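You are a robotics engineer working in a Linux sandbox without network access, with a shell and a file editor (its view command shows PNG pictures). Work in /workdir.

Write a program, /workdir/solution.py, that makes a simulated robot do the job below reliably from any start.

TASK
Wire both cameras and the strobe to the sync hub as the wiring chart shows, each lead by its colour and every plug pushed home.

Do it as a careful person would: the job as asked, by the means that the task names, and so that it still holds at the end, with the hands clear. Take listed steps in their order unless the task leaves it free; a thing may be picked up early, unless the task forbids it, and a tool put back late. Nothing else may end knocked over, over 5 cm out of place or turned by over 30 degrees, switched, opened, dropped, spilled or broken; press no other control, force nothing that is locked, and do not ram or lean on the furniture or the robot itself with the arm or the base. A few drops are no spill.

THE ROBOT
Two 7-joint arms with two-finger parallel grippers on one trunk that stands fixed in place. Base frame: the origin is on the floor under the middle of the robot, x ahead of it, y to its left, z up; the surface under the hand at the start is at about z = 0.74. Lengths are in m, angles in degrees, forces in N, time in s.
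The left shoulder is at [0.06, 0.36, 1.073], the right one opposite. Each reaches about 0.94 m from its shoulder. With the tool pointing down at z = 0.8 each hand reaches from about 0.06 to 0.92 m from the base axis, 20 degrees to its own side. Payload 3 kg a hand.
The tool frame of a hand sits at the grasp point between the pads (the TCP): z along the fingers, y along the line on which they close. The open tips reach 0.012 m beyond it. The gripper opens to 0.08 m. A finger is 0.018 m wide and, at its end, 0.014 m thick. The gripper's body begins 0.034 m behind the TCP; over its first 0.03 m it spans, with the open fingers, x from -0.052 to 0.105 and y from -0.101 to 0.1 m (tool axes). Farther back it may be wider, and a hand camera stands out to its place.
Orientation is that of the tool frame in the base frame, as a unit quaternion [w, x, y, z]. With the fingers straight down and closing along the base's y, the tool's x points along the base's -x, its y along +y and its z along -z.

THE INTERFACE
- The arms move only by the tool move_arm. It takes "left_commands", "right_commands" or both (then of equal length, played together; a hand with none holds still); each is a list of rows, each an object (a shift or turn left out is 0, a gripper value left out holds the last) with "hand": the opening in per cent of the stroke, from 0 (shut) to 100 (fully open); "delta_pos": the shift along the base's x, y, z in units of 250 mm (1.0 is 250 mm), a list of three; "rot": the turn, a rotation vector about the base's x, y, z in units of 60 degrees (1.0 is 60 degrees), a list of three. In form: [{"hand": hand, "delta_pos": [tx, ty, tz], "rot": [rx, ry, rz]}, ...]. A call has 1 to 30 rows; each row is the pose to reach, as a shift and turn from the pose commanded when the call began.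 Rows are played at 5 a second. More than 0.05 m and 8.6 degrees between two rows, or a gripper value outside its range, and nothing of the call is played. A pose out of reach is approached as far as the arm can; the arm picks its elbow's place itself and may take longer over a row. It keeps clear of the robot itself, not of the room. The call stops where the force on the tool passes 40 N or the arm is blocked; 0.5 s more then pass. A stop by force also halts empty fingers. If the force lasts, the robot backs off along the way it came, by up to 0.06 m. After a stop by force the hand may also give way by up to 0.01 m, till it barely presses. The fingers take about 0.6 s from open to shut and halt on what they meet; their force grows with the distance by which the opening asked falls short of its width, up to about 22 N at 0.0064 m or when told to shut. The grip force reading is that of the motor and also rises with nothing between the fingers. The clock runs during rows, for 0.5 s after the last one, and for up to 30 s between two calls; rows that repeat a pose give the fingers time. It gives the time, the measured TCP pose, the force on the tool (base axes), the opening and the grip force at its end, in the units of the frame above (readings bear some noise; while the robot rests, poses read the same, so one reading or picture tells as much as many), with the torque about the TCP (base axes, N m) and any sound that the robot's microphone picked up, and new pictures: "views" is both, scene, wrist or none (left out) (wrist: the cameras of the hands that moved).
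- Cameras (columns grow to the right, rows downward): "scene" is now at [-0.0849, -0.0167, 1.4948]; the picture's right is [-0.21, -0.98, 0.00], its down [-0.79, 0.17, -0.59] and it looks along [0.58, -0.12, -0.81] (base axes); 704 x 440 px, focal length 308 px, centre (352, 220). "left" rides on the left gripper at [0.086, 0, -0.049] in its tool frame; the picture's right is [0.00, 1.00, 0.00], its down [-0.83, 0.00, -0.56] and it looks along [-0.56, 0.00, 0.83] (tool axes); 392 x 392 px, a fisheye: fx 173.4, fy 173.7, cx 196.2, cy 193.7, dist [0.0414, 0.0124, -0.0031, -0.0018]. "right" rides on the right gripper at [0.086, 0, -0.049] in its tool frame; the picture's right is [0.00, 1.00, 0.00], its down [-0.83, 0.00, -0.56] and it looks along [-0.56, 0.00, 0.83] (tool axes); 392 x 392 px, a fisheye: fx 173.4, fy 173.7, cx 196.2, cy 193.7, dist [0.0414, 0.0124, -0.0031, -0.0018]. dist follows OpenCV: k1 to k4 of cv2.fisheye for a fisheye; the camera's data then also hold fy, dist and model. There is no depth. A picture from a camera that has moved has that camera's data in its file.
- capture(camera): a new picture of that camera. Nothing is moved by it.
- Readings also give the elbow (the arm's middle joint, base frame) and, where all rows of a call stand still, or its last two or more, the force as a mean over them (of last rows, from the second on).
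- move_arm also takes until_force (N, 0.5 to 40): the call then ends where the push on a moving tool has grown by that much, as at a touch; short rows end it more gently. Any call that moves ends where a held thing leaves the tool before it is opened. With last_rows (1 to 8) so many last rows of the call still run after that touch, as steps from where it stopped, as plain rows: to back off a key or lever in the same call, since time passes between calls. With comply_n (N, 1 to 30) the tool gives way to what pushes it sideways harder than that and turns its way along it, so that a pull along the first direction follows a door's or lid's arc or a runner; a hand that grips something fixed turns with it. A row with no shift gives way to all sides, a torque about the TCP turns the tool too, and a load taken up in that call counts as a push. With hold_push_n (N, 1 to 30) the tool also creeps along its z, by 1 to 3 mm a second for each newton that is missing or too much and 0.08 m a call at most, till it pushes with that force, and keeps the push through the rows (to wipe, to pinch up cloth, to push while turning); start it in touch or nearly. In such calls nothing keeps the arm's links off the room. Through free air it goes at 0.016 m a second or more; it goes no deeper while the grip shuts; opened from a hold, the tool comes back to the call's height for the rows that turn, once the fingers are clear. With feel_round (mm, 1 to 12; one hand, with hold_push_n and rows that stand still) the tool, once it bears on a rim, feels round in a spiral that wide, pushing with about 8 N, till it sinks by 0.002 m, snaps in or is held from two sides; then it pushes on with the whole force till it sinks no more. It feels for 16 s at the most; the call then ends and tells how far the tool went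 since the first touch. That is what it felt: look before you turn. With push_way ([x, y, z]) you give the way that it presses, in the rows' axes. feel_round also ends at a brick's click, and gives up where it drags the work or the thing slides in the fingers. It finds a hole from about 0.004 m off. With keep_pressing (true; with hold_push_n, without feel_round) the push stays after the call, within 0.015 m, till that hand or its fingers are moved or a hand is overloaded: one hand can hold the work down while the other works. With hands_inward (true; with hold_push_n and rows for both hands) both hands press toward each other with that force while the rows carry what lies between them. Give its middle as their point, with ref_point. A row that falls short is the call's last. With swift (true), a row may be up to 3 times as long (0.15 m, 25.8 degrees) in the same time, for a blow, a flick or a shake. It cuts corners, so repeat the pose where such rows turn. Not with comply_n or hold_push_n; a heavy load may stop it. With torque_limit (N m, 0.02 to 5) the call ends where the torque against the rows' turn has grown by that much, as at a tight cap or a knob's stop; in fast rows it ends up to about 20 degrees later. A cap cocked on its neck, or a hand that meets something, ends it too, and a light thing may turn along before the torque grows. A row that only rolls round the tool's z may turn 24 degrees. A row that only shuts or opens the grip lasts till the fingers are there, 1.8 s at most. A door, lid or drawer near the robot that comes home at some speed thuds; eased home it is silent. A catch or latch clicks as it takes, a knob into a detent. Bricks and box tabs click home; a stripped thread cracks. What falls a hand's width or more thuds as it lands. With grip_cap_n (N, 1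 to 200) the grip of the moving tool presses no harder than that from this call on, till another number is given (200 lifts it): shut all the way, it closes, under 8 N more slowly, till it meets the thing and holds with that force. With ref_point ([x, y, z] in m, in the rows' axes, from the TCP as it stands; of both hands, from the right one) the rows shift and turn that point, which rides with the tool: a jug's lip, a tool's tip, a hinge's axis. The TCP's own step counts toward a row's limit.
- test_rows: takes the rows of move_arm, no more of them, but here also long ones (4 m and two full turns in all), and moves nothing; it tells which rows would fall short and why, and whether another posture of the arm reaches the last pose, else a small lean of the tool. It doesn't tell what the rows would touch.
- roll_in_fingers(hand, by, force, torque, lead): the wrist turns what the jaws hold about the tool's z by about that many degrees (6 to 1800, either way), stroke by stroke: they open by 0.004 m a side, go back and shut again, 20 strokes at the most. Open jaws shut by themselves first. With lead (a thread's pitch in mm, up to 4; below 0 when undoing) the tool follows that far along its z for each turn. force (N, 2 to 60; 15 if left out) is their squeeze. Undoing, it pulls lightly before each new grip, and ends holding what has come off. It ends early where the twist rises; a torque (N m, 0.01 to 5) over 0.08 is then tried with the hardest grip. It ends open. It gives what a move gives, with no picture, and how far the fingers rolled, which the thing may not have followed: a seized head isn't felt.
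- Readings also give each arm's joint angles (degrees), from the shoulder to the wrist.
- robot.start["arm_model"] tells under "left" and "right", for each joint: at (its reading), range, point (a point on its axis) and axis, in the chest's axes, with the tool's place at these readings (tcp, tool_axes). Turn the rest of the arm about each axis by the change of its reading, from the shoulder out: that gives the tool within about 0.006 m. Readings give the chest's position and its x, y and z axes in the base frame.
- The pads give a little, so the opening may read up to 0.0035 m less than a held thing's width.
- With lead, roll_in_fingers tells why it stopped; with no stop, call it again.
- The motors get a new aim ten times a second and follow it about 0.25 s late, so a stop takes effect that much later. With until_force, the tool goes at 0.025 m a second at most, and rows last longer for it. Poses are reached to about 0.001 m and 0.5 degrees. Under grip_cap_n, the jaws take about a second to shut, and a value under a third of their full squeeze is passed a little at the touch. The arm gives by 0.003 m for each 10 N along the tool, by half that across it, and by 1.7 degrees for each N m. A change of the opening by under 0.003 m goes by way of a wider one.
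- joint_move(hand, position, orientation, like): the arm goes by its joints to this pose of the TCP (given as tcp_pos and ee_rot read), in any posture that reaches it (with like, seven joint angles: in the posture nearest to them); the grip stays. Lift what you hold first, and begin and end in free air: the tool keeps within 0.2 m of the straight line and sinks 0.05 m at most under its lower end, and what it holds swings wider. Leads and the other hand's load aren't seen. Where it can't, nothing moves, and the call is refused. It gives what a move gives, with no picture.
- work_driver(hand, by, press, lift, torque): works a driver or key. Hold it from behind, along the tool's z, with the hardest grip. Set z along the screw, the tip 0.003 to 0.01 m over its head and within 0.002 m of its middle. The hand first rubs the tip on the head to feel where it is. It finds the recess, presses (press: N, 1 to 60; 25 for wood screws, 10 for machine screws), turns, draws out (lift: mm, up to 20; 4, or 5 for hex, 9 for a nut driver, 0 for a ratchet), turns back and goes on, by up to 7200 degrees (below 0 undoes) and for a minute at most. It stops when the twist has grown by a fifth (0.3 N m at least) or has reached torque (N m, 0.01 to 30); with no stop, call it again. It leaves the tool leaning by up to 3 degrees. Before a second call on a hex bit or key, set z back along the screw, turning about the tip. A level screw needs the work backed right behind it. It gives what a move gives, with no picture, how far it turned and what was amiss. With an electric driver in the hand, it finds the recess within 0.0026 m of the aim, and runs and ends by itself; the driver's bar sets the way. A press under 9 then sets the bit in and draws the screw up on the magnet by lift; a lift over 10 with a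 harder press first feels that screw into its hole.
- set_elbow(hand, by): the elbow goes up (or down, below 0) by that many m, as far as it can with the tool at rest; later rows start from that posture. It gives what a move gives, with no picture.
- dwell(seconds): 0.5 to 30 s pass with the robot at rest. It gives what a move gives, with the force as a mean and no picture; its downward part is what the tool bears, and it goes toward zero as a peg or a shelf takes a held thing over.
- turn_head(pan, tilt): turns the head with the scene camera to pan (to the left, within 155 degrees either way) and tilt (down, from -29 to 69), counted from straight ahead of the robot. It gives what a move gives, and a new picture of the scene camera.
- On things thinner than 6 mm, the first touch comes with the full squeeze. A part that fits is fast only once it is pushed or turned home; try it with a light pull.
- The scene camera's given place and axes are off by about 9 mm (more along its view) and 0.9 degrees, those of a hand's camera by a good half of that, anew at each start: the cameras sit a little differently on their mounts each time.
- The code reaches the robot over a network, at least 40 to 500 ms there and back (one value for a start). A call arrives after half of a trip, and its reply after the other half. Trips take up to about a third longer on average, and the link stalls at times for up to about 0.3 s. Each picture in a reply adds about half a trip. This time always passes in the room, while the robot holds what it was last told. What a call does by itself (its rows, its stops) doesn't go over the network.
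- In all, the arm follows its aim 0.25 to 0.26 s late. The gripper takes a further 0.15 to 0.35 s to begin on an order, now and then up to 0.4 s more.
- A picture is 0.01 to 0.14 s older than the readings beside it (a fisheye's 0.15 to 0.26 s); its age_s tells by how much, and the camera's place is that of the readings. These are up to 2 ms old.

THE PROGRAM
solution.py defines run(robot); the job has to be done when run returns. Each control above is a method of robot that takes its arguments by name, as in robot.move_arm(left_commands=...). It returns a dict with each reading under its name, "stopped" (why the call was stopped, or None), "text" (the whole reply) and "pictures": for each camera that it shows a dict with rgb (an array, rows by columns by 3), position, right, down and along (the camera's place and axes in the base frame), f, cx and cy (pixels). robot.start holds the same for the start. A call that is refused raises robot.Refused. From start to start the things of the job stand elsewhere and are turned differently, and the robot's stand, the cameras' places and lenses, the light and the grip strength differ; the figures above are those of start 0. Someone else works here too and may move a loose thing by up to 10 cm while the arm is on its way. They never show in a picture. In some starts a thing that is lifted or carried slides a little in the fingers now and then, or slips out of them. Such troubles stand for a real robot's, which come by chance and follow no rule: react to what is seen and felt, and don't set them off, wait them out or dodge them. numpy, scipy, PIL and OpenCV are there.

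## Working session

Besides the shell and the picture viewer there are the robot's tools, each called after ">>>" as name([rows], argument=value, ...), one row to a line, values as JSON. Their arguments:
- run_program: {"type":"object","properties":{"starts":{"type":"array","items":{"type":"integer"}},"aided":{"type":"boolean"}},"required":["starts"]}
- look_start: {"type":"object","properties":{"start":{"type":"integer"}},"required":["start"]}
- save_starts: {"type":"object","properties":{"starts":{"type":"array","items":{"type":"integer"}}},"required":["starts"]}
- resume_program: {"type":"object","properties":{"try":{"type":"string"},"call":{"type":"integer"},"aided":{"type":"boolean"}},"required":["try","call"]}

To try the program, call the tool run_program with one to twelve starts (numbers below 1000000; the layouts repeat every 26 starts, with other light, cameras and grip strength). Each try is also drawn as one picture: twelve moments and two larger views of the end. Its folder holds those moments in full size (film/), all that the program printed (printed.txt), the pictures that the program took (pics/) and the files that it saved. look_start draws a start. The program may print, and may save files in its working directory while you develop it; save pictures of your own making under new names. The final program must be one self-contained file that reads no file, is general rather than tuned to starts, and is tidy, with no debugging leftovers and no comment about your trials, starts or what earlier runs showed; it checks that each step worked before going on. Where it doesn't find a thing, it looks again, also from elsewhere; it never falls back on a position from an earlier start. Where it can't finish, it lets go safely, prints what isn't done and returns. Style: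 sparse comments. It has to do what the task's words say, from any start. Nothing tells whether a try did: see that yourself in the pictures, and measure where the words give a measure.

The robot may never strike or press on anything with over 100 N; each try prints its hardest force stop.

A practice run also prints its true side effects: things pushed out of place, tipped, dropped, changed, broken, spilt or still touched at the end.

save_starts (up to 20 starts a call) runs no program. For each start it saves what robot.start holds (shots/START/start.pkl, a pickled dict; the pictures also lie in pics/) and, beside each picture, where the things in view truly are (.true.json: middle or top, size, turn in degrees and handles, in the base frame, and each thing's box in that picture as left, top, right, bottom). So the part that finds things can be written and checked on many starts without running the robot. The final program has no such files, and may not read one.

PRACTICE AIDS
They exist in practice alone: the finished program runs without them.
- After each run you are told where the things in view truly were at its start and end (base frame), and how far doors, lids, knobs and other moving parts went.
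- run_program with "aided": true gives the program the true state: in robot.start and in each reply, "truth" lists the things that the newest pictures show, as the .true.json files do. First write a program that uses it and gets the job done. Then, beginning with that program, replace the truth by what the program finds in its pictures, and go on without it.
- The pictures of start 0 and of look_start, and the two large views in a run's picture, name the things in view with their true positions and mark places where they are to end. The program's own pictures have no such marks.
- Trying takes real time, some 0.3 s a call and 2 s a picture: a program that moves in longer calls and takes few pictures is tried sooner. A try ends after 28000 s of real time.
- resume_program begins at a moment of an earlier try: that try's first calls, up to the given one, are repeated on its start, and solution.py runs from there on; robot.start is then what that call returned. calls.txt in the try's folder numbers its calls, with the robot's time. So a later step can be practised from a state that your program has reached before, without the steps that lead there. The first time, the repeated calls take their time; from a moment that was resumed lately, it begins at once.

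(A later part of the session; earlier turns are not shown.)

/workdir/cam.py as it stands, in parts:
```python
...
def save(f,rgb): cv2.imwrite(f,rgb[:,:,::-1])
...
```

View /workdir/v/sheet.png

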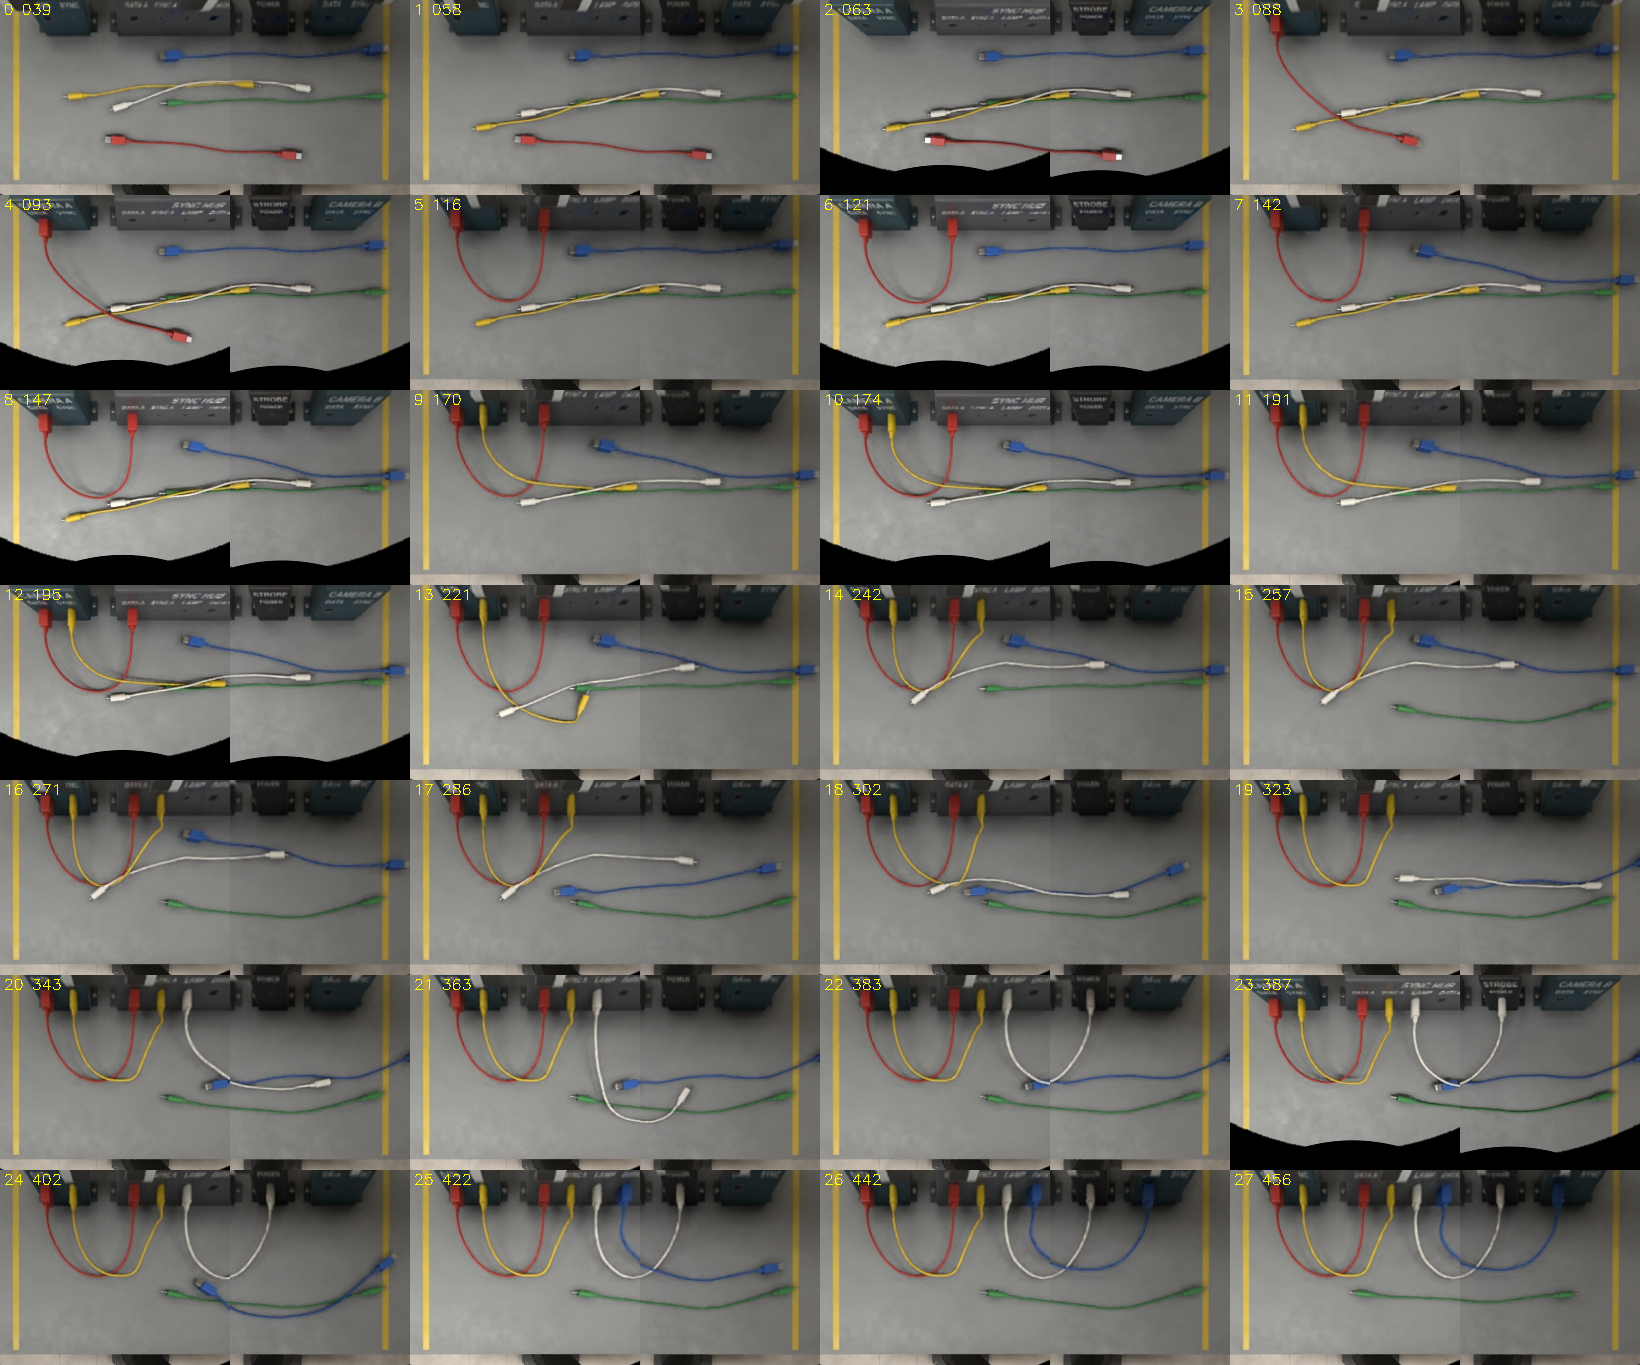

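>>> run_program(starts=[146,147,150,151,154,155,156,157,160,161,168,169])

```text
start 146: the program ran to its end; ended at 960 s after 377 calls; force stops 0; side effects: none; picture: runs/044_start146/film.png
truly, at the start (base frame, m): red lead middle [0.375, 0.035, 0.743]; red plug middle [0.416, 0.204, 0.747], turned -13.0 degrees; red plug middle [0.335, -0.133, 0.747], turned 167.0 degrees; green lead middle [0.361, -0.122, 0.743]; green plug middle [0.374, 0.081, 0.746], turned -5.0 degrees; green plug middle [0.347, -0.326, 0.746], turned 176.0 degrees; white lead middle [0.416, -0.096, 0.743]; white plug middle [0.423, 0.091, 0.746], turned -3.0 degrees; white plug middle [0.407, -0.282, 0.746], turned 177.0 degrees; blue lead middle [0.525, -0.08, 0.743]; blue plug middle [0.469, 0.114, 0.747], turned 14.0 degrees; blue plug middle [0.554, -0.281, 0.747], turned -179.0 degrees; yellow lead middle [0.505, 0.012, 0.744]; yellow plug middle [0.5, 0.185, 0.746], turned 4.0 degrees; yellow plug middle [0.514, -0.162, 0.746], turned -175.0 degrees; lens middle [0.465, 0.405, 0.759], turned 90.0 degrees
truly, at the end (base frame, m): red lead middle [0.494, 0.16, 0.767]; red plug middle [0.582, 0.236, 0.78], turned -90.0 degrees; red plug middle [0.582, 0.088, 0.78], turned -90.0 degrees; green lead middle [0.494, -0.215, 0.766]; green plug middle [0.583, -0.092, 0.78], turned -83.0 degrees; green plug middle [0.583, -0.339, 0.78], turned 91.0 degrees; white lead middle [0.493, -0.102, 0.763]; white plug middle [0.581, -0.002, 0.781], turned -88.0 degrees; white plug middle [0.581, -0.197, 0.78], turned -90.0 degrees; blue lead middle [0.495, -0.172, 0.76]; blue plug middle [0.582, -0.047, 0.78], turned -90.0 degrees; blue plug middle [0.583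, -0.295, 0.78], turned -90.0 degrees; yellow lead middle [0.494, 0.115, 0.765]; yellow plug middle [0.583, 0.191, 0.78], turned -90.0 degrees; yellow plug middle [0.583, 0.043, 0.78], turned -90.0 degrees; diffuser cap middle [0.385, 0.49, 0.746], turned 90.0 degrees
A blue plug is in its socket.
A blue plug is in its socket.
A yellow plug is in its socket.
A yellow plug is in its socket.
A white plug is in its socket.
A white plug is in its socket.
A green plug is in its socket.
A green plug is in its socket.
A red plug is in its socket.
A red plug is in its socket.
All five leads are wired and every plug is home.

start 147: the program ran to its end; ended at 1106 s after 432 calls; force stops 0; side effects: none; picture: runs/044_start147/film.png
truly, at the start (base frame, m): red lead middle [0.358, 0.034, 0.744]; red plug middle [0.352, 0.207, 0.747], turned 0.0 degrees; red plug middle [0.373, -0.139, 0.747], turned -174.0 degrees; green lead middle [0.355, -0.071, 0.743]; green plug middle [0.364, 0.131, 0.746], turned 2.0 degrees; green plug middle [0.34, -0.273, 0.746], turned 180.0 degrees; white lead middle [0.427, 0.093, 0.743]; white plug middle [0.448, 0.278, 0.746], turned -7.0 degrees; white plug middle [0.405, -0.093, 0.746], turned 173.0 degrees; blue lead middle [0.495, -0.102, 0.743]; blue plug middle [0.487, 0.101, 0.747], turned 2.0 degrees; blue plug middle [0.503, -0.305, 0.747], turned -178.0 degrees; yellow lead middle [0.559, 0.177, 0.743]; yellow plug middle [0.555, 0.351, 0.746], turned 1.0 degrees; yellow plug middle [0.564, 0.003, 0.746], turned -179.0 degrees; logger battery middle [0.555, -0.48, 0.748], turned 7.0 degrees
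truly, at the end (base frame, m): red lead middle [0.494, 0.21, 0.767]; red plug middle [0.583, 0.285, 0.78], turned -90.0 degrees; red plug middle [0.582, 0.138, 0.78], turned -91.0 degrees; green lead middle [0.494, -0.167, 0.763]; green plug middle [0.583, -0.042, 0.78], turned -91.0 degrees; green plug middle [0.583, -0.289, 0.78], turned -90.0 degrees; white lead middle [0.494, -0.055, 0.761]; white plug middle [0.581, 0.048, 0.78], turned -90.0 degrees; white plug middle [0.581, -0.147, 0.78], turned -90.0 degrees; blue lead middle [0.496, -0.122, 0.76]; blue plug middle [0.582, 0.003, 0.78], turned -90.0 degrees; blue plug middle [0.582, -0.245, 0.78], turned -90.0 degrees; yellow lead middle [0.494, 0.167, 0.765]; yellow plug middle [0.583, 0.241, 0.78], turned -91.0 degrees; yellow plug middle [0.583, 0.093, 0.78], turned -89.0 degrees; diffuser cap middle [0.385, 0.54, 0.746], turned 90.0 degrees
A yellow plug is in its socket.
Setback: the yellow plug was gripped too high.
A yellow plug is in its socket.
A blue plug is in its socket.
A blue plug is in its socket.
A white plug is in its socket.
Setback: the white plug was gripped too high.
A white plug is in its socket.
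A red plug is in its socket.
A red plug is in its socket.
Setback: the green plug was gripped too high.
A green plug is in its socket.
A green plug is in its socket.
All five leads are wired and every plug is home.

start 150: the program ran to its end; ended at 1294 s after 505 calls; force stops 0; side effects: none; picture: runs/044_start150/film.png
truly, at the start (base frame, m): red lead middle [0.436, 0.111, 0.743]; red plug middle [0.438, 0.284, 0.747], turned -1.0 degrees; red plug middle [0.434, -0.063, 0.747], turned 179.0 degrees; green lead middle [0.515, -0.069, 0.743]; green plug middle [0.498, 0.134, 0.746], turned 5.0 degrees; green plug middle [0.533, -0.273, 0.746], turned -175.0 degrees; white lead middle [0.594, -0.106, 0.743]; white plug middle [0.598, 0.081, 0.746], turned -1.0 degrees; white plug middle [0.589, -0.292, 0.746], turned 179.0 degrees; blue lead middle [0.657, -0.151, 0.743]; blue plug middle [0.647, 0.052, 0.747], turned 4.0 degrees; blue plug middle [0.666, -0.354, 0.747], turned -177.0 degrees; yellow lead middle [0.64, -0.021, 0.744]; yellow plug middle [0.622, 0.152, 0.746], turned 1.0 degrees; yellow plug middle [0.68, -0.19, 0.746], turned -162.0 degrees; lens middle [0.565, 0.455, 0.759], turned 90.0 degrees
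truly, at the end (base frame, m): red lead middle [0.594, 0.209, 0.766]; red plug middle [0.683, 0.285, 0.78], turned -90.0 degrees; red plug middle [0.683, 0.138, 0.78], turned -90.0 degrees; green lead middle [0.595, -0.161, 0.761]; green plug middle [0.683, -0.042, 0.78], turned -90.0 degrees; green plug middle [0.683, -0.289, 0.78], turned -90.0 degrees; white lead middle [0.593, -0.048, 0.763]; white plug middle [0.681, 0.048, 0.78], turned 91.0 degrees; white plug middle [0.681, -0.147, 0.78], turned 90.0 degrees; blue lead middle [0.594, -0.121, 0.77]; blue plug middle [0.682, 0.003, 0.78], turned 90.0 degrees; blue plug middle [0.683, -0.245, 0.78], turned 90.0 degrees; yellow lead middle [0.598, 0.18, 0.763]; yellow plug middle [0.683, 0.241, 0.78], turned -90.0 degrees; yellow plug middle [0.683, 0.093, 0.78], turned -90.0 degrees; diffuser cap middle [0.485, 0.54, 0.746], turned 90.0 degrees
truly, parts that move: tag box left front ear turns from 90 (shut) to 0 (open) degrees: -0 at the start, -0 to -0 on the way, -0 at the end
Setback: the blue plug stood on its narrow side.
A yellow plug is in its socket.
A yellow plug is in its socket.
A white plug is in its socket.
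A white plug is in its socket.
A green plug is in its socket.
Setback: the green plug did not go home.
A green plug is in its socket.
A blue plug is in its socket.
A blue plug is in its socket.
A red plug is in its socket.
A red plug is in its socket.
All five leads are wired and every plug is home.

start 151: the program ran to its end; ended at 978 s after 361 calls; force stops 0; side effects: none; picture: runs/044_start151/film.png
truly, at the start (base frame, m): red lead middle [0.415, 0.136, 0.743]; red plug middle [0.425, 0.309, 0.747], turned -8.0 degrees; red plug middle [0.41, -0.037, 0.747], turned 175.0 degrees; green lead middle [0.455, 0.181, 0.743]; green plug middle [0.442, 0.382, 0.746], turned 15.0 degrees; green plug middle [0.447, -0.022, 0.746], turned -179.0 degrees; white lead middle [0.482, 0.094, 0.743]; white plug middle [0.492, 0.28, 0.746], turned -3.0 degrees; white plug middle [0.47, -0.092, 0.746], turned 177.0 degrees; blue lead middle [0.558, 0.038, 0.743]; blue plug middle [0.53, 0.24, 0.747], turned 8.0 degrees; blue plug middle [0.586, -0.163, 0.747], turned -172.0 degrees; yellow lead middle [0.564, 0.186, 0.743]; yellow plug middle [0.543, 0.359, 0.746], turned 7.0 degrees; yellow plug middle [0.586, 0.014, 0.746], turned -173.0 degrees; lens middle [0.515, 0.555, 0.759], turned 90.0 degrees
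truly, at the end (base frame, m): red lead middle [0.543, 0.309, 0.769]; red plug middle [0.633, 0.385, 0.78], turned -90.0 degrees; red plug middle [0.633, 0.238, 0.78], turned -90.0 degrees; green lead middle [0.544, -0.067, 0.763]; green plug middle [0.633, 0.058, 0.78], turned -90.0 degrees; green plug middle [0.633, -0.189, 0.78], turned -90.0 degrees; white lead middle [0.544, 0.048, 0.76]; white plug middle [0.631, 0.148, 0.78], turned -90.0 degrees; white plug middle [0.631, -0.047, 0.78], turned -90.0 degrees; blue lead middle [0.546, -0.023, 0.758]; blue plug middle [0.632, 0.103, 0.78], turned -90.0 degrees; blue plug middle [0.632, -0.145, 0.78], turned -90.0 degrees; yellow lead middle [0.544, 0.269, 0.769]; yellow plug middle [0.633, 0.341, 0.78], turned 90.0 degrees; yellow plug middle [0.633, 0.193, 0.78], turned 90.0 degrees; knurled nut middle [0.435, 0.56, 0.748], turned 90.0 degrees
truly, parts that move: tag box left front ear turns from 90 (shut) to 0 (open) degrees: -0 at the start, -0 to -0 on the way, -0 at the end
A blue plug is in its socket.
A blue plug is in its socket.
A yellow plug is in its socket.
A yellow plug is in its socket.
A white plug is in its socket.
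A white plug is in its socket.
A green plug is in its socket.
A green plug is in its socket.
A red plug is in its socket.
A red plug is in its socket.
All five leads are wired and every plug is home.

start 154: the program ran to its end; ended at 1960 s after 777 calls; force stops 0; side effects: none; picture: runs/044_start154/film.png
truly, at the start (base frame, m): red lead middle [0.293, -0.049, 0.743]; red plug middle [0.31, 0.123, 0.747], turned -5.0 degrees; red plug middle [0.277, -0.222, 0.747], turned 175.0 degrees; green lead middle [0.476, -0.242, 0.765]; green plug middle [0.572, -0.092, 0.834], turned 2.0 degrees; green plug middle [0.435, -0.433, 0.746], turned 170.0 degrees; white lead middle [0.494, 0.044, 0.743]; white plug middle [0.479, 0.23, 0.746], turned 0.0 degrees; white plug middle [0.524, -0.14, 0.746], turned -172.0 degrees; blue lead middle [0.453, -0.136, 0.743]; blue plug middle [0.448, 0.067, 0.747], turned 2.0 degrees; blue plug middle [0.459, -0.339, 0.747], turned -177.0 degrees; yellow lead middle [0.5, -0.011, 0.744]; yellow plug middle [0.536, 0.159, 0.746], turned -10.0 degrees; yellow plug middle [0.461, -0.18, 0.746], turned 166.0 degrees; wiring chart middle [0.812, 0.082, 0.873], turned -90.0 degrees
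truly, at the end (base frame, m): red lead middle [0.445, 0.16, 0.764]; red plug middle [0.532, 0.235, 0.78], turned -90.0 degrees; red plug middle [0.532, 0.088, 0.78], turned -90.0 degrees; green lead middle [0.454, -0.214, 0.762]; green plug middle [0.533, -0.092, 0.78], turned 89.0 degrees; green plug middle [0.533, -0.339, 0.78], turned 90.0 degrees; white lead middle [0.443, -0.103, 0.763]; white plug middle [0.531, -0.002, 0.78], turned -90.0 degrees; white plug middle [0.531, -0.197, 0.78], turned -89.0 degrees; blue lead middle [0.446, -0.173, 0.759]; blue plug middle [0.533, -0.047, 0.78], turned -90.0 degrees; blue plug middle [0.533, -0.295, 0.78], turned -90.0 degrees; yellow lead middle [0.445, 0.112, 0.767]; yellow plug middle [0.533, 0.191, 0.78], turned -90.0 degrees; yellow plug middle [0.533, 0.043, 0.78], turned -90.0 degrees; camera module middle [0.415, 0.485, 0.761], turned -76.0 degrees
Setback: the fingers do not hold just the white cable.
A red plug is in its socket.
A red plug is in its socket.
Setback: something is in the way at the white cable.
A yellow plug is in its socket.
A yellow plug is in its socket.
A green plug is in its socket.
Setback: something is in the way at the green cable.
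Setback: something is in the way at the green cable.
Setback: something is in the way at the green plug.
A green plug is in its socket.
A blue plug is in its socket.
A blue plug is in its socket.
A white plug is in its socket.
A white plug is in its socket.
All five leads are wired and every plug is home.

start 155: the program ran to its end; ended at 1009 s after 400 calls; force stops 0; side effects: none; picture: runs/044_start155/film.png
truly, at the start (base frame, m): red lead middle [0.385, 0.066, 0.743]; red plug middle [0.409, 0.238, 0.747], turned -8.0 degrees; red plug middle [0.362, -0.106, 0.747], turned 172.0 degrees; green lead middle [0.333, -0.098, 0.743]; green plug middle [0.323, 0.105, 0.746], turned 3.0 degrees; green plug middle [0.344, -0.302, 0.746], turned -177.0 degrees; white lead middle [0.442, -0.16, 0.744]; white plug middle [0.411, 0.022, 0.746], turned -3.0 degrees; white plug middle [0.505, -0.336, 0.746], turned -160.0 degrees; blue lead middle [0.472, -0.112, 0.743]; blue plug middle [0.502, 0.089, 0.747], turned -13.0 degrees; blue plug middle [0.439, -0.313, 0.747], turned 171.0 degrees; yellow lead middle [0.491, -0.011, 0.743]; yellow plug middle [0.485, 0.163, 0.746], turned -1.0 degrees; yellow plug middle [0.496, -0.185, 0.746], turned -180.0 degrees; logger battery middle [0.555, -0.53, 0.748], turned 7.0 degrees
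truly, at the end (base frame, m): red lead middle [0.494, 0.16, 0.768]; red plug middle [0.582, 0.236, 0.78], turned -90.0 degrees; red plug middle [0.582, 0.088, 0.78], turned -90.0 degrees; green lead middle [0.494, -0.217, 0.761]; green plug middle [0.583, -0.092, 0.78], turned -90.0 degrees; green plug middle [0.583, -0.339, 0.78], turned -90.0 degrees; white lead middle [0.493, -0.101, 0.761]; white plug middle [0.581, -0.002, 0.78], turned -90.0 degrees; white plug middle [0.581, -0.197, 0.78], turned -90.0 degrees; blue lead middle [0.496, -0.172, 0.759]; blue plug middle [0.583, -0.047, 0.78], turned -90.0 degrees; blue plug middle [0.583, -0.295, 0.78], turned -90.0 degrees; yellow lead middle [0.496, 0.123, 0.767]; yellow plug middle [0.583, 0.191, 0.78], turned -90.0 degrees; yellow plug middle [0.583, 0.043, 0.78], turned -90.0 degrees; diffuser cap middle [0.385, 0.49, 0.746], turned 90.0 degrees
A blue plug is in its socket.
A blue plug is in its socket.
A yellow plug is in its socket.
A yellow plug is in its socket.
A white plug is in its socket.
A white plug is in its socket.
A red plug is in its socket.
A red plug is in its socket.
A green plug is in its socket.
A green plug is in its socket.
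All five leads are wired and every plug is home.

start 156: the program ran to its end; ended at 1160 s after 463 calls; force stops 0; side effects: none; picture: runs/044_start156/film.png
truly, at the start (base frame, m): red lead middle [0.305, -0.132, 0.743]; red plug middle [0.294, 0.041, 0.747], turned 4.0 degrees; red plug middle [0.316, -0.305, 0.747], turned -176.0 degrees; green lead middle [0.434, -0.247, 0.744]; green plug middle [0.507, -0.057, 0.746], turned -22.0 degrees; green plug middle [0.382, -0.443, 0.746], turned 165.0 degrees; white lead middle [0.421, -0.067, 0.744]; white plug middle [0.371, 0.112, 0.746], turned 16.0 degrees; white plug middle [0.496, -0.236, 0.747], turned -147.0 degrees; blue lead middle [0.451, -0.217, 0.743]; blue plug middle [0.421, -0.02, 0.747], turned -9.0 degrees; blue plug middle [0.497, -0.415, 0.747], turned -174.0 degrees; yellow lead middle [0.441, 0.007, 0.744]; yellow plug middle [0.464, 0.179, 0.746], turned -6.0 degrees; yellow plug middle [0.387, -0.157, 0.746], turned 151.0 degrees; wiring chart middle [0.749, -0.148, 0.873], turned -90.0 degrees
truly, at the end (base frame, m): red lead middle [0.444, 0.109, 0.766]; red plug middle [0.532, 0.185, 0.78], turned -90.0 degrees; red plug middle [0.533, 0.038, 0.78], turned -90.0 degrees; green lead middle [0.447, -0.263, 0.761]; green plug middle [0.533, -0.142, 0.78], turned 91.0 degrees; green plug middle [0.533, -0.389, 0.78], turned 91.0 degrees; white lead middle [0.443, -0.148, 0.768]; white plug middle [0.531, -0.052, 0.78], turned 90.0 degrees; white plug middle [0.531, -0.247, 0.78], turned 91.0 degrees; blue lead middle [0.446, -0.222, 0.761]; blue plug middle [0.533, -0.097, 0.78], turned -90.0 degrees; blue plug middle [0.533, -0.345, 0.78],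 turned -90.0 degrees; yellow lead middle [0.445, 0.064, 0.764]; yellow plug middle [0.533, 0.141, 0.78], turned -90.0 degrees; yellow plug middle [0.533, -0.007, 0.78], turned -89.0 degrees; motion logger middle [0.385, -0.57, 0.748], turned -10.0 degrees
A yellow plug is in its socket.
A yellow plug is in its socket.
A red plug is in its socket.
A red plug is in its socket.
Setback: the green plug was gripped too high.
A green plug is in its socket.
A green plug is in its socket.
A blue plug is in its socket.
A blue plug is in its socket.
Setback: the white cable is not where it seemed to be.
A white plug is in its socket.
A white plug is in its socket.
All five leads are wired and every plug is home.

start 157: the program ran to its end; ended at 1166 s after 404 calls; force stops 0; side effects: none; picture: runs/044_start157/film.png
truly, at the start (base frame, m): red lead middle [0.454, 0.106, 0.743]; red plug middle [0.441, 0.279, 0.747], turned 4.0 degrees; red plug middle [0.467, -0.067, 0.747], turned -176.0 degrees; green lead middle [0.534, -0.238, 0.743]; green plug middle [0.509, -0.035, 0.746], turned 7.0 degrees; green plug middle [0.562, -0.44, 0.746], turned -173.0 degrees; white lead middle [0.548, -0.054, 0.745]; white plug middle [0.552, 0.128, 0.746], turned 12.0 degrees; white plug middle [0.543, -0.234, 0.747], turned -164.0 degrees; blue lead middle [0.544, -0.037, 0.743]; blue plug middle [0.477, 0.154, 0.747], turned 9.0 degrees; blue plug middle [0.611, -0.227, 0.747], turned -172.0 degrees; yellow lead middle [0.591, 0.072, 0.743]; yellow plug middle [0.576, 0.245, 0.746], turned 5.0 degrees; yellow plug middle [0.607, -0.102, 0.746], turned -175.0 degrees; lens middle [0.565, 0.405, 0.759], turned 90.0 degrees
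truly, at the end (base frame, m): red lead middle [0.594, 0.16, 0.766]; red plug middle [0.682, 0.235, 0.78], turned -90.0 degrees; red plug middle [0.682, 0.088, 0.78], turned -90.0 degrees; green lead middle [0.594, -0.217, 0.762]; green plug middle [0.683, -0.092, 0.78], turned -90.0 degrees; green plug middle [0.683, -0.339, 0.78], turned -90.0 degrees; white lead middle [0.602, -0.102, 0.759]; white plug middle [0.681, -0.002, 0.78], turned -91.0 degrees; white plug middle [0.681, -0.197, 0.78], turned -89.0 degrees; blue lead middle [0.597, -0.169, 0.76]; blue plug middle [0.682, -0.047, 0.78], turned -90.0 degrees; blue plug middle [0.682, -0.295, 0.78], turned -90.0 degrees; yellow lead middle [0.595, 0.114, 0.765]; yellow plug middle [0.683, 0.191, 0.78], turned -90.0 degrees; yellow plug middle [0.683, 0.043, 0.78], turned -90.0 degrees; diffuser cap middle [0.485, 0.49, 0.746], turned 90.0 degrees
A yellow plug is in its socket.
A yellow plug is in its socket.
A red plug is in its socket.
A red plug is in its socket.
A white plug is in its socket.
Setback: the white plug was gripped too high.
A white plug is in its socket.
Setback: the fingers do not hold just the blue cable.
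A blue plug is in its socket.
A blue plug is in its socket.
A green plug is in its socket.
A green plug is in its socket.
All five leads are wired and every plug is home.

start 160: the program ran to its end; ended at 1056 s after 391 calls; force stops 0; side effects: none; picture: runs/044_start160/film.png
truly, at the start (base frame, m): red lead middle [0.429, 0.057, 0.743]; red plug middle [0.458, 0.228, 0.747], turned -9.0 degrees; red plug middle [0.4, -0.114, 0.747], turned 170.0 degrees; green lead middle [0.426, -0.057, 0.744]; green plug middle [0.437, 0.147, 0.746], turned -4.0 degrees; green plug middle [0.416, -0.261, 0.746], turned 177.0 degrees; white lead middle [0.546, -0.125, 0.743]; white plug middle [0.549, 0.056, 0.746], turned 13.0 degrees; white plug middle [0.493, -0.303, 0.746], turned 162.0 degrees; blue lead middle [0.541, -0.121, 0.744]; blue plug middle [0.526, 0.081, 0.747], turned -5.0 degrees; blue plug middle [0.562, -0.322, 0.747], turned 176.0 degrees; yellow lead middle [0.613, -0.026, 0.743]; yellow plug middle [0.625, 0.148, 0.746], turned -2.0 degrees; yellow plug middle [0.602, -0.199, 0.746], turned 176.0 degrees; lens middle [0.515, 0.405, 0.759], turned 90.0 degrees
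truly, at the end (base frame, m): red lead middle [0.544, 0.16, 0.768]; red plug middle [0.632, 0.236, 0.78], turned -90.0 degrees; red plug middle [0.632, 0.088, 0.78], turned -90.0 degrees; green lead middle [0.543, -0.216, 0.764]; green plug middle [0.633, -0.092, 0.78], turned -90.0 degrees; green plug middle [0.633, -0.339, 0.78], turned -89.0 degrees; white lead middle [0.544, -0.102, 0.759]; white plug middle [0.631, -0.002, 0.779], turned -87.0 degrees; white plug middle [0.631, -0.197, 0.78], turned -90.0 degrees; blue lead middle [0.544, -0.173, 0.762]; blue plug middle [0.632, -0.047, 0.78], turned -89.0 degrees; blue plug middle [0.633, -0.295, 0.78], turned -90.0 degrees; yellow lead middle [0.544, 0.118, 0.769]; yellow plug middle [0.633, 0.191, 0.78], turned 90.0 degrees; yellow plug middle [0.633, 0.043, 0.78], turned 90.0 degrees; diffuser cap middle [0.435, 0.49, 0.746], turned 90.0 degrees
A yellow plug is in its socket.
A yellow plug is in its socket.
A white plug is in its socket.
A white plug is in its socket.
A blue plug is in its socket.
A blue plug is in its socket.
A green plug is in its socket.
A green plug is in its socket.
A red plug is in its socket.
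A red plug is in its socket.
All five leads are wired and every plug is home.

start 161: the program ran to its end; ended at 1231 s after 473 calls; force stops 0; side effects: none; picture: runs/044_start161/film.png
truly, at the start (base frame, m): red lead middle [0.501, 0.088, 0.743]; red plug middle [0.533, 0.258, 0.747], turned -9.0 degrees; red plug middle [0.464, -0.081, 0.747], turned 172.0 degrees; green lead middle [0.487, -0.089, 0.744]; green plug middle [0.461, 0.112, 0.746], turned 11.0 degrees; green plug middle [0.496, -0.293, 0.746], turned -177.0 degrees; white lead middle [0.656, 0.057, 0.743]; white plug middle [0.65, 0.244, 0.746], turned 0.0 degrees; white plug middle [0.663, -0.13, 0.746], turned -178.0 degrees; blue lead middle [0.605, -0.173, 0.743]; blue plug middle [0.588, 0.03, 0.747], turned 5.0 degrees; blue plug middle [0.615, -0.376, 0.747], turned -179.0 degrees; yellow lead middle [0.556, 0.022, 0.75]; yellow plug middle [0.671, 0.142, 0.746], turned -26.0 degrees; yellow plug middle [0.397, -0.033, 0.746], turned 91.0 degrees; lens middle [0.565, 0.405, 0.759], turned 90.0 degrees
truly, at the end (base frame, m): red lead middle [0.593, 0.159, 0.77]; red plug middle [0.682, 0.235, 0.78], turned -90.0 degrees; red plug middle [0.682, 0.088, 0.78], turned -90.0 degrees; green lead middle [0.593, -0.216, 0.764]; green plug middle [0.683, -0.092, 0.78], turned -90.0 degrees; green plug middle [0.683, -0.339, 0.78], turned -90.0 degrees; white lead middle [0.601, -0.118, 0.769]; white plug middle [0.681, -0.002, 0.78], turned 90.0 degrees; white plug middle [0.681, -0.197, 0.78], turned 90.0 degrees; blue lead middle [0.594, -0.172, 0.764]; blue plug middle [0.683, -0.047, 0.78], turned -90.0 degrees; blue plug middle [0.683, -0.295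, 0.78], turned -90.0 degrees; yellow lead middle [0.606, 0.141, 0.773]; yellow plug middle [0.683, 0.191, 0.78], turned -90.0 degrees; yellow plug middle [0.683, 0.043, 0.78], turned -90.0 degrees; diffuser cap middle [0.485, 0.49, 0.746], turned 90.0 degrees
Setback: something is in the way at the white cable.
A white plug is in its socket.
A white plug is in its socket.
A blue plug is in its socket.
A blue plug is in its socket.
A yellow plug is in its socket.
Setback: the yellow plug was gripped too high.
A yellow plug is in its socket.
A green plug is in its socket.
A green plug is in its socket.
A red plug is in its socket.
A red plug is in its socket.
All five leads are wired and every plug is home.

start 168: the program ran to its end; ended at 1138 s after 444 calls; force stops 0; side effects: none; picture: runs/044_start168/film.png
truly, at the start (base frame, m): red lead middle [0.284, -0.026, 0.743]; red plug middle [0.288, 0.147, 0.747], turned -1.0 degrees; red plug middle [0.281, -0.2, 0.747], turned 179.0 degrees; green lead middle [0.324, -0.106, 0.743]; green plug middle [0.347, 0.097, 0.746], turned -6.0 degrees; green plug middle [0.303, -0.308, 0.746], turned 174.0 degrees; white lead middle [0.479, -0.02, 0.744]; white plug middle [0.46, 0.164, 0.746], turned -2.0 degrees; white plug middle [0.549, -0.189, 0.746], turned -145.0 degrees; blue lead middle [0.446, -0.195, 0.743]; blue plug middle [0.413, 0.006, 0.747], turned 9.0 degrees; blue plug middle [0.476, -0.396, 0.747], turned -172.0 degrees; yellow lead middle [0.468, -0.116, 0.744]; yellow plug middle [0.536, 0.042, 0.746], turned -15.0 degrees; yellow plug middle [0.363, -0.253, 0.746], turned 133.0 degrees; logger battery middle [0.505, -0.58, 0.748], turned 7.0 degrees
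truly, at the end (base frame, m): red lead middle [0.445, 0.11, 0.764]; red plug middle [0.532, 0.185, 0.78], turned -90.0 degrees; red plug middle [0.533, 0.038, 0.78], turned -90.0 degrees; green lead middle [0.444, -0.268, 0.764]; green plug middle [0.533, -0.142, 0.78], turned -89.0 degrees; green plug middle [0.533, -0.389, 0.78], turned -90.0 degrees; white lead middle [0.443, -0.146, 0.763]; white plug middle [0.531, -0.052, 0.78], turned 91.0 degrees; white plug middle [0.531, -0.247, 0.78], turned 90.0 degrees; blue lead middle [0.444, -0.222, 0.762]; blue plug middle [0.533, -0.097, 0.78], turned -90.0 degrees; blue plug middle [0.533, -0.344, 0.78], turned -91.0 degrees; yellow lead middle [0.447, 0.056, 0.768]; yellow plug middle [0.533, 0.141, 0.78], turned -90.0 degrees; yellow plug middle [0.533, -0.007, 0.78], turned -90.0 degrees; motion logger middle [0.385, -0.57, 0.748], turned -10.0 degrees
A red plug is in its socket.
A red plug is in its socket.
A yellow plug is in its socket.
A yellow plug is in its socket.
A white plug is in its socket.
A white plug is in its socket.
A blue plug is in its socket.
A blue plug is in its socket.
A green plug is in its socket.
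A green plug is in its socket.
All five leads are wired and every plug is home.

start 169: the program ran to its end; ended at 1496 s after 525 calls; force stops 0; side effects: none; picture: runs/044_start169/film.png
truly, at the start (base frame, m): red lead middle [0.497, 0.131, 0.743]; red plug middle [0.563, 0.291, 0.747], turned -22.0 degrees; red plug middle [0.434, -0.031, 0.747], turned 160.0 degrees; green lead middle [0.466, -0.132, 0.743]; green plug middle [0.539, 0.057, 0.746], turned -30.0 degrees; green plug middle [0.435, -0.332, 0.746], turned 175.0 degrees; white lead middle [0.577, 0.032, 0.743]; white plug middle [0.565, 0.213, 0.746], turned -16.0 degrees; white plug middle [0.643, -0.14, 0.746], turned -158.0 degrees; blue lead middle [0.587, -0.197, 0.743]; blue plug middle [0.56, 0.005, 0.747], turned 9.0 degrees; blue plug middle [0.611, -0.399, 0.747], turned -173.0 degrees; yellow lead middle [0.576, -0.008, 0.75]; yellow plug middle [0.622, 0.156, 0.746], turned -24.0 degrees; yellow plug middle [0.596, -0.173, 0.746], turned -158.0 degrees; lens middle [0.565, 0.405, 0.759], turned 90.0 degrees
truly, at the end (base frame, m): red lead middle [0.593, 0.16, 0.774]; red plug middle [0.682, 0.235, 0.78], turned -90.0 degrees; red plug middle [0.683, 0.088, 0.78], turned -90.0 degrees; green lead middle [0.594, -0.217, 0.763]; green plug middle [0.683, -0.092, 0.78], turned -90.0 degrees; green plug middle [0.683, -0.339, 0.78], turned -90.0 degrees; white lead middle [0.597, -0.106, 0.763]; white plug middle [0.681, -0.002, 0.78], turned 90.0 degrees; white plug middle [0.681, -0.197, 0.78], turned 90.0 degrees; blue lead middle [0.595, -0.173, 0.762]; blue plug middle [0.683, -0.047, 0.78], turned -90.0 degrees; blue plug middle [0.683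, -0.294, 0.78], turned -90.0 degrees; yellow lead middle [0.601, 0.094, 0.776]; yellow plug middle [0.683, 0.191, 0.78], turned -86.0 degrees; yellow plug middle [0.683, 0.043, 0.78], turned -90.0 degrees; diffuser cap middle [0.485, 0.49, 0.746], turned 90.0 degrees
A yellow plug is in its socket.
A yellow plug is in its socket.
A white plug is in its socket.
Setback: the lead is caught.
Setback: the white plug is not where it seemed to be.
Setback: the white plug is not clearly seen.
Setback: the lead is caught.
A white plug is in its socket.
A red plug is in its socket.
A red plug is in its socket.
A blue plug is in its socket.
A blue plug is in its socket.
A green plug is in its socket.
A green plug is in its socket.
All five leads are wired and every plug is home.
```

>>> run_program(starts=[174,175])

```text
start 174: the program ran to its end; ended at 1116 s after 441 calls; force stops 0; side effects: none; picture: runs/045_start174/film.png
truly, at the start (base frame, m): red lead middle [0.366, 0.194, 0.743]; red plug middle [0.377, 0.367, 0.747], turned -3.0 degrees; red plug middle [0.349, 0.022, 0.747], turned 171.0 degrees; green lead middle [0.357, -0.007, 0.743]; green plug middle [0.39, 0.195, 0.746], turned -9.0 degrees; green plug middle [0.324, -0.208, 0.746], turned 171.0 degrees; white lead middle [0.446, 0.044, 0.744]; white plug middle [0.456, 0.23, 0.746], turned -1.0 degrees; white plug middle [0.445, -0.143, 0.746], turned -180.0 degrees; blue lead middle [0.465, 0.099, 0.743]; blue plug middle [0.435, 0.3, 0.747], turned 1.0 degrees; blue plug middle [0.5, -0.101, 0.747], turned -171.0 degrees; yellow lead middle [0.557, 0.231, 0.743]; yellow plug middle [0.568, 0.404, 0.746], turned -3.0 degrees; yellow plug middle [0.548, 0.057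, 0.746], turned 177.0 degrees; lens middle [0.465, 0.505, 0.759], turned 90.0 degrees
truly, at the end (base frame, m): red lead middle [0.494, 0.26, 0.769]; red plug middle [0.582, 0.335, 0.78], turned -90.0 degrees; red plug middle [0.582, 0.188, 0.78], turned -90.0 degrees; green lead middle [0.494, -0.117, 0.763]; green plug middle [0.583, 0.008, 0.78], turned -90.0 degrees; green plug middle [0.583, -0.239, 0.78], turned -90.0 degrees; white lead middle [0.494, -0.002, 0.76]; white plug middle [0.581, 0.098, 0.78], turned -90.0 degrees; white plug middle [0.581, -0.097, 0.78], turned -90.0 degrees; blue lead middle [0.495, -0.07, 0.761]; blue plug middle [0.582, 0.053, 0.78], turned -90.0 degrees; blue plug middle [0.583, -0.195, 0.78], turned -90.0 degrees; yellow lead middle [0.494, 0.217, 0.766]; yellow plug middle [0.583, 0.291, 0.78], turned -91.0 degrees; yellow plug middle [0.583, 0.143, 0.78], turned -86.0 degrees; knurled nut middle [0.385, 0.51, 0.748], turned 90.0 degrees
truly, parts that move: tag box left front ear turns from 90 (shut) to 0 (open) degrees: -0 at the start, -0 to -0 on the way, -0 at the end
Setback: the yellow plug did not go home.
A yellow plug is in its socket.
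A yellow plug is in its socket.
A blue plug is in its socket.
A blue plug is in its socket.
A white plug is in its socket.
A white plug is in its socket.
A red plug is in its socket.
A red plug is in its socket.
A green plug is in its socket.
A green plug is in its socket.
All five leads are wired and every plug is home.

start 175: the program ran to its end; ended at 1698 s after 650 calls; force stops 0; side effects: none; picture: runs/045_start175/film.png
truly, at the start (base frame, m): red lead middle [0.476, 0.186, 0.743]; red plug middle [0.45, 0.358, 0.747], turned 9.0 degrees; red plug middle [0.503, 0.015, 0.747], turned -171.0 degrees; green lead middle [0.419, -0.07, 0.743]; green plug middle [0.411, 0.134, 0.746], turned 3.0 degrees; green plug middle [0.43, -0.274, 0.746], turned -177.0 degrees; white lead middle [0.526, 0.151, 0.743]; white plug middle [0.505, 0.337, 0.746], turned 6.0 degrees; white plug middle [0.545, -0.035, 0.746], turned -174.0 degrees; blue lead middle [0.582, -0.108, 0.743]; blue plug middle [0.55, 0.093, 0.747], turned 8.0 degrees; blue plug middle [0.623, -0.308, 0.747], turned -167.0 degrees; yellow lead middle [0.595, 0.006, 0.743]; yellow plug middle [0.572, 0.178, 0.746], turned 8.0 degrees; yellow plug middle [0.62, -0.166, 0.746], turned -172.0 degrees; lens middle [0.515, 0.505, 0.759], turned 90.0 degrees
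truly, at the end (base frame, m): red lead middle [0.547, 0.267, 0.76]; red plug middle [0.632, 0.335, 0.78], turned -90.0 degrees; red plug middle [0.632, 0.188, 0.78], turned -90.0 degrees; green lead middle [0.544, -0.116, 0.763]; green plug middle [0.633, 0.008, 0.78], turned -90.0 degrees; green plug middle [0.633, -0.239, 0.78], turned -90.0 degrees; white lead middle [0.544, -0.003, 0.763]; white plug middle [0.631, 0.099, 0.78], turned -90.0 degrees; white plug middle [0.631, -0.097, 0.78], turned -89.0 degrees; blue lead middle [0.552, -0.084, 0.76]; blue plug middle [0.632, 0.054, 0.78], turned -90.0 degrees; blue plug middle [0.633, -0.195, 0.78], turned -90.0 degrees; yellow lead middle [0.545, 0.226, 0.77]; yellow plug middle [0.633, 0.291, 0.78], turned -91.0 degrees; yellow plug middle [0.633, 0.143, 0.78], turned 89.0 degrees; knurled nut middle [0.435, 0.51, 0.748], turned 90.0 degrees
truly, parts that move: tag box left front ear turns from 90 (shut) to 0 (open) degrees: -0 at the start, -0 to -0 on the way, -0 at the end
A yellow plug is in its socket.
Setback: the fingers do not hold just the yellow cable.
Setback: the fingers do not hold just the yellow cable.
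Setback: something is in the way at the yellow plug.
Setback: something is in the way at the yellow cable.
Setback: something is in the way at the yellow plug.
Setback: something is in the way at the yellow plug.
Setback: something is in the way at the yellow plug.
A blue plug is in its socket.
Setback: the blue plug was gripped too high.
A blue plug is in its socket.
A white plug is in its socket.
Setback: the white plug is not where it seemed to be.
Setback: the white plug is not where it seemed to be.
Setback: the fingers do not hold just the white cable.
Setback: the white plug is not where it seemed to be.
A white plug is in its socket.
A red plug is in its socket.
Setback: the red plug was gripped too high.
A red plug is in its socket.
A yellow plug is in its socket.
A green plug is in its socket.
A green plug is in its socket.
All five leads are wired and every plug is home.
```

```bash
cd /workdir && python - <<'E'
import glob,numpy as np,cv2
from PIL import Image
tiles=[]
for d in sorted(glob.glob('runs/044_start*')+glob.glob('runs/045_start*')):
    im=np.array(Image.open(sorted(glob.glob(d+'/film/*'))[-1]).convert('RGB'))
    H,W=im.shape[:2]
    t=im[int(.15*H):int(.66*H),int(.27*W):int(.72*W)]
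    t=cv2.resize(t,(440,312),interpolation=cv2.INTER_CUBIC).copy();cv2.putText(t,d[-3:],(4,20),0,0.7,(255,0,0),2);tiles.append(t)
while len(tiles)%4: tiles.append(tiles[0]*0)
Image.fromarray(np.vstack([np.hstack(tiles[i:i+4]) for i in range(0,len(tiles),4)])).save('v/end44.png')
E
cmp solution.py final_v4.py && cmp solution.py runs/045_start175/solution.py && cmp solution.py runs/043_start126/solution.py && echo "same file in all three batches"
grep -l Setback runs/04[345]_*/printed.txt | wc -l; cat runs/04[345]_*/printed.txt | grep Setback | sed -E 's/(red|blue|green|white|yellow) //' | sort | uniq -c | sort -rn
grep -c "in its socket" runs/04[345]_*/printed.txt | cut -d: -f2 | sort | uniq -c
```

```text
same file in all three batches
15
     12 Setback: the plug was gripped too high.
      9 Setback: the fingers do not hold just the cable.
      7 Setback: something is in the way at the cable.
      6 Setback: something is in the way at the plug.
      4 Setback: the plug is not where it seemed to be.
      3 Setback: the plug did not go home.
      3 Setback: the lead is caught.
      2 Setback: the fingers do not hold the plug squarely.
      2 Setback: the cable is not where it seemed to be.
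      1 Setback: the plug stood on its narrow side.
      1 Setback: the plug is not clearly seen.
     26 10
```

View /workdir/v/end44.png

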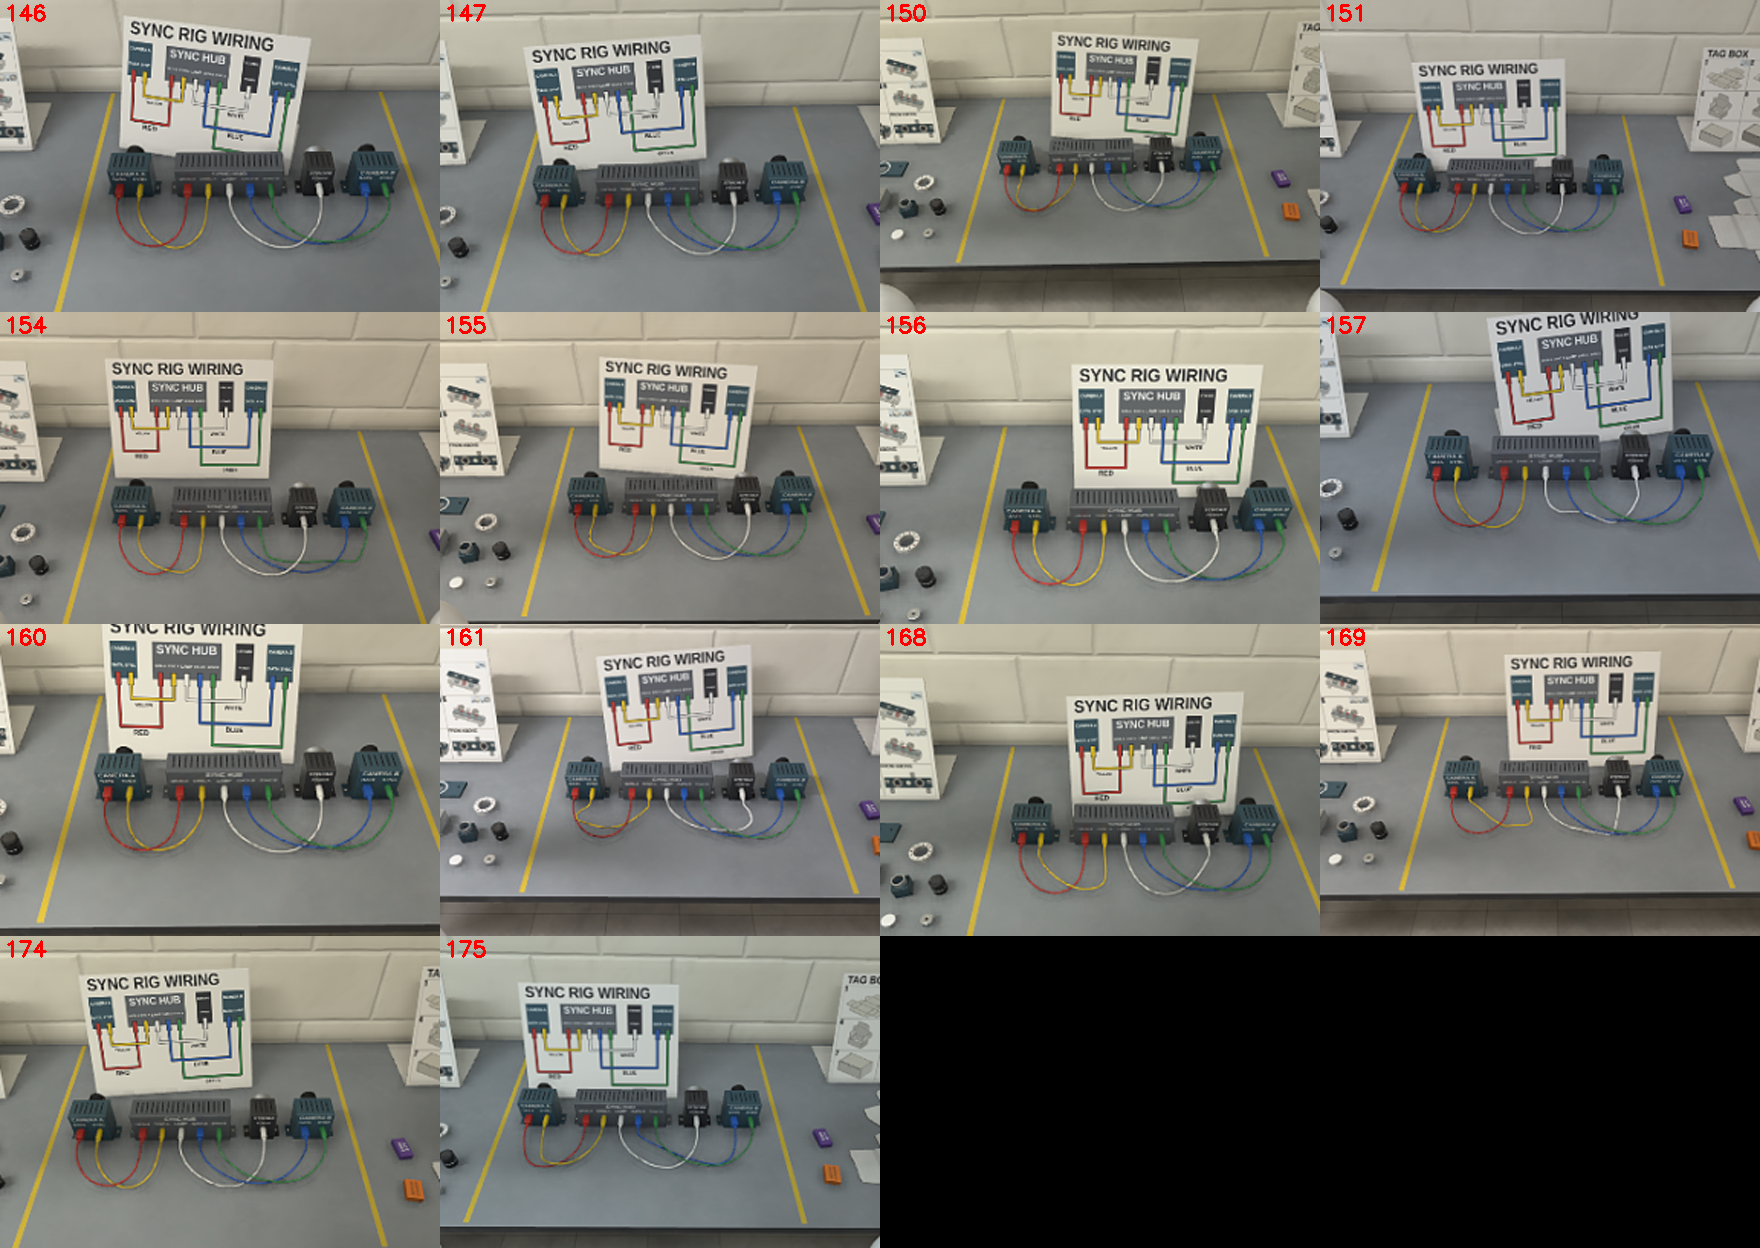

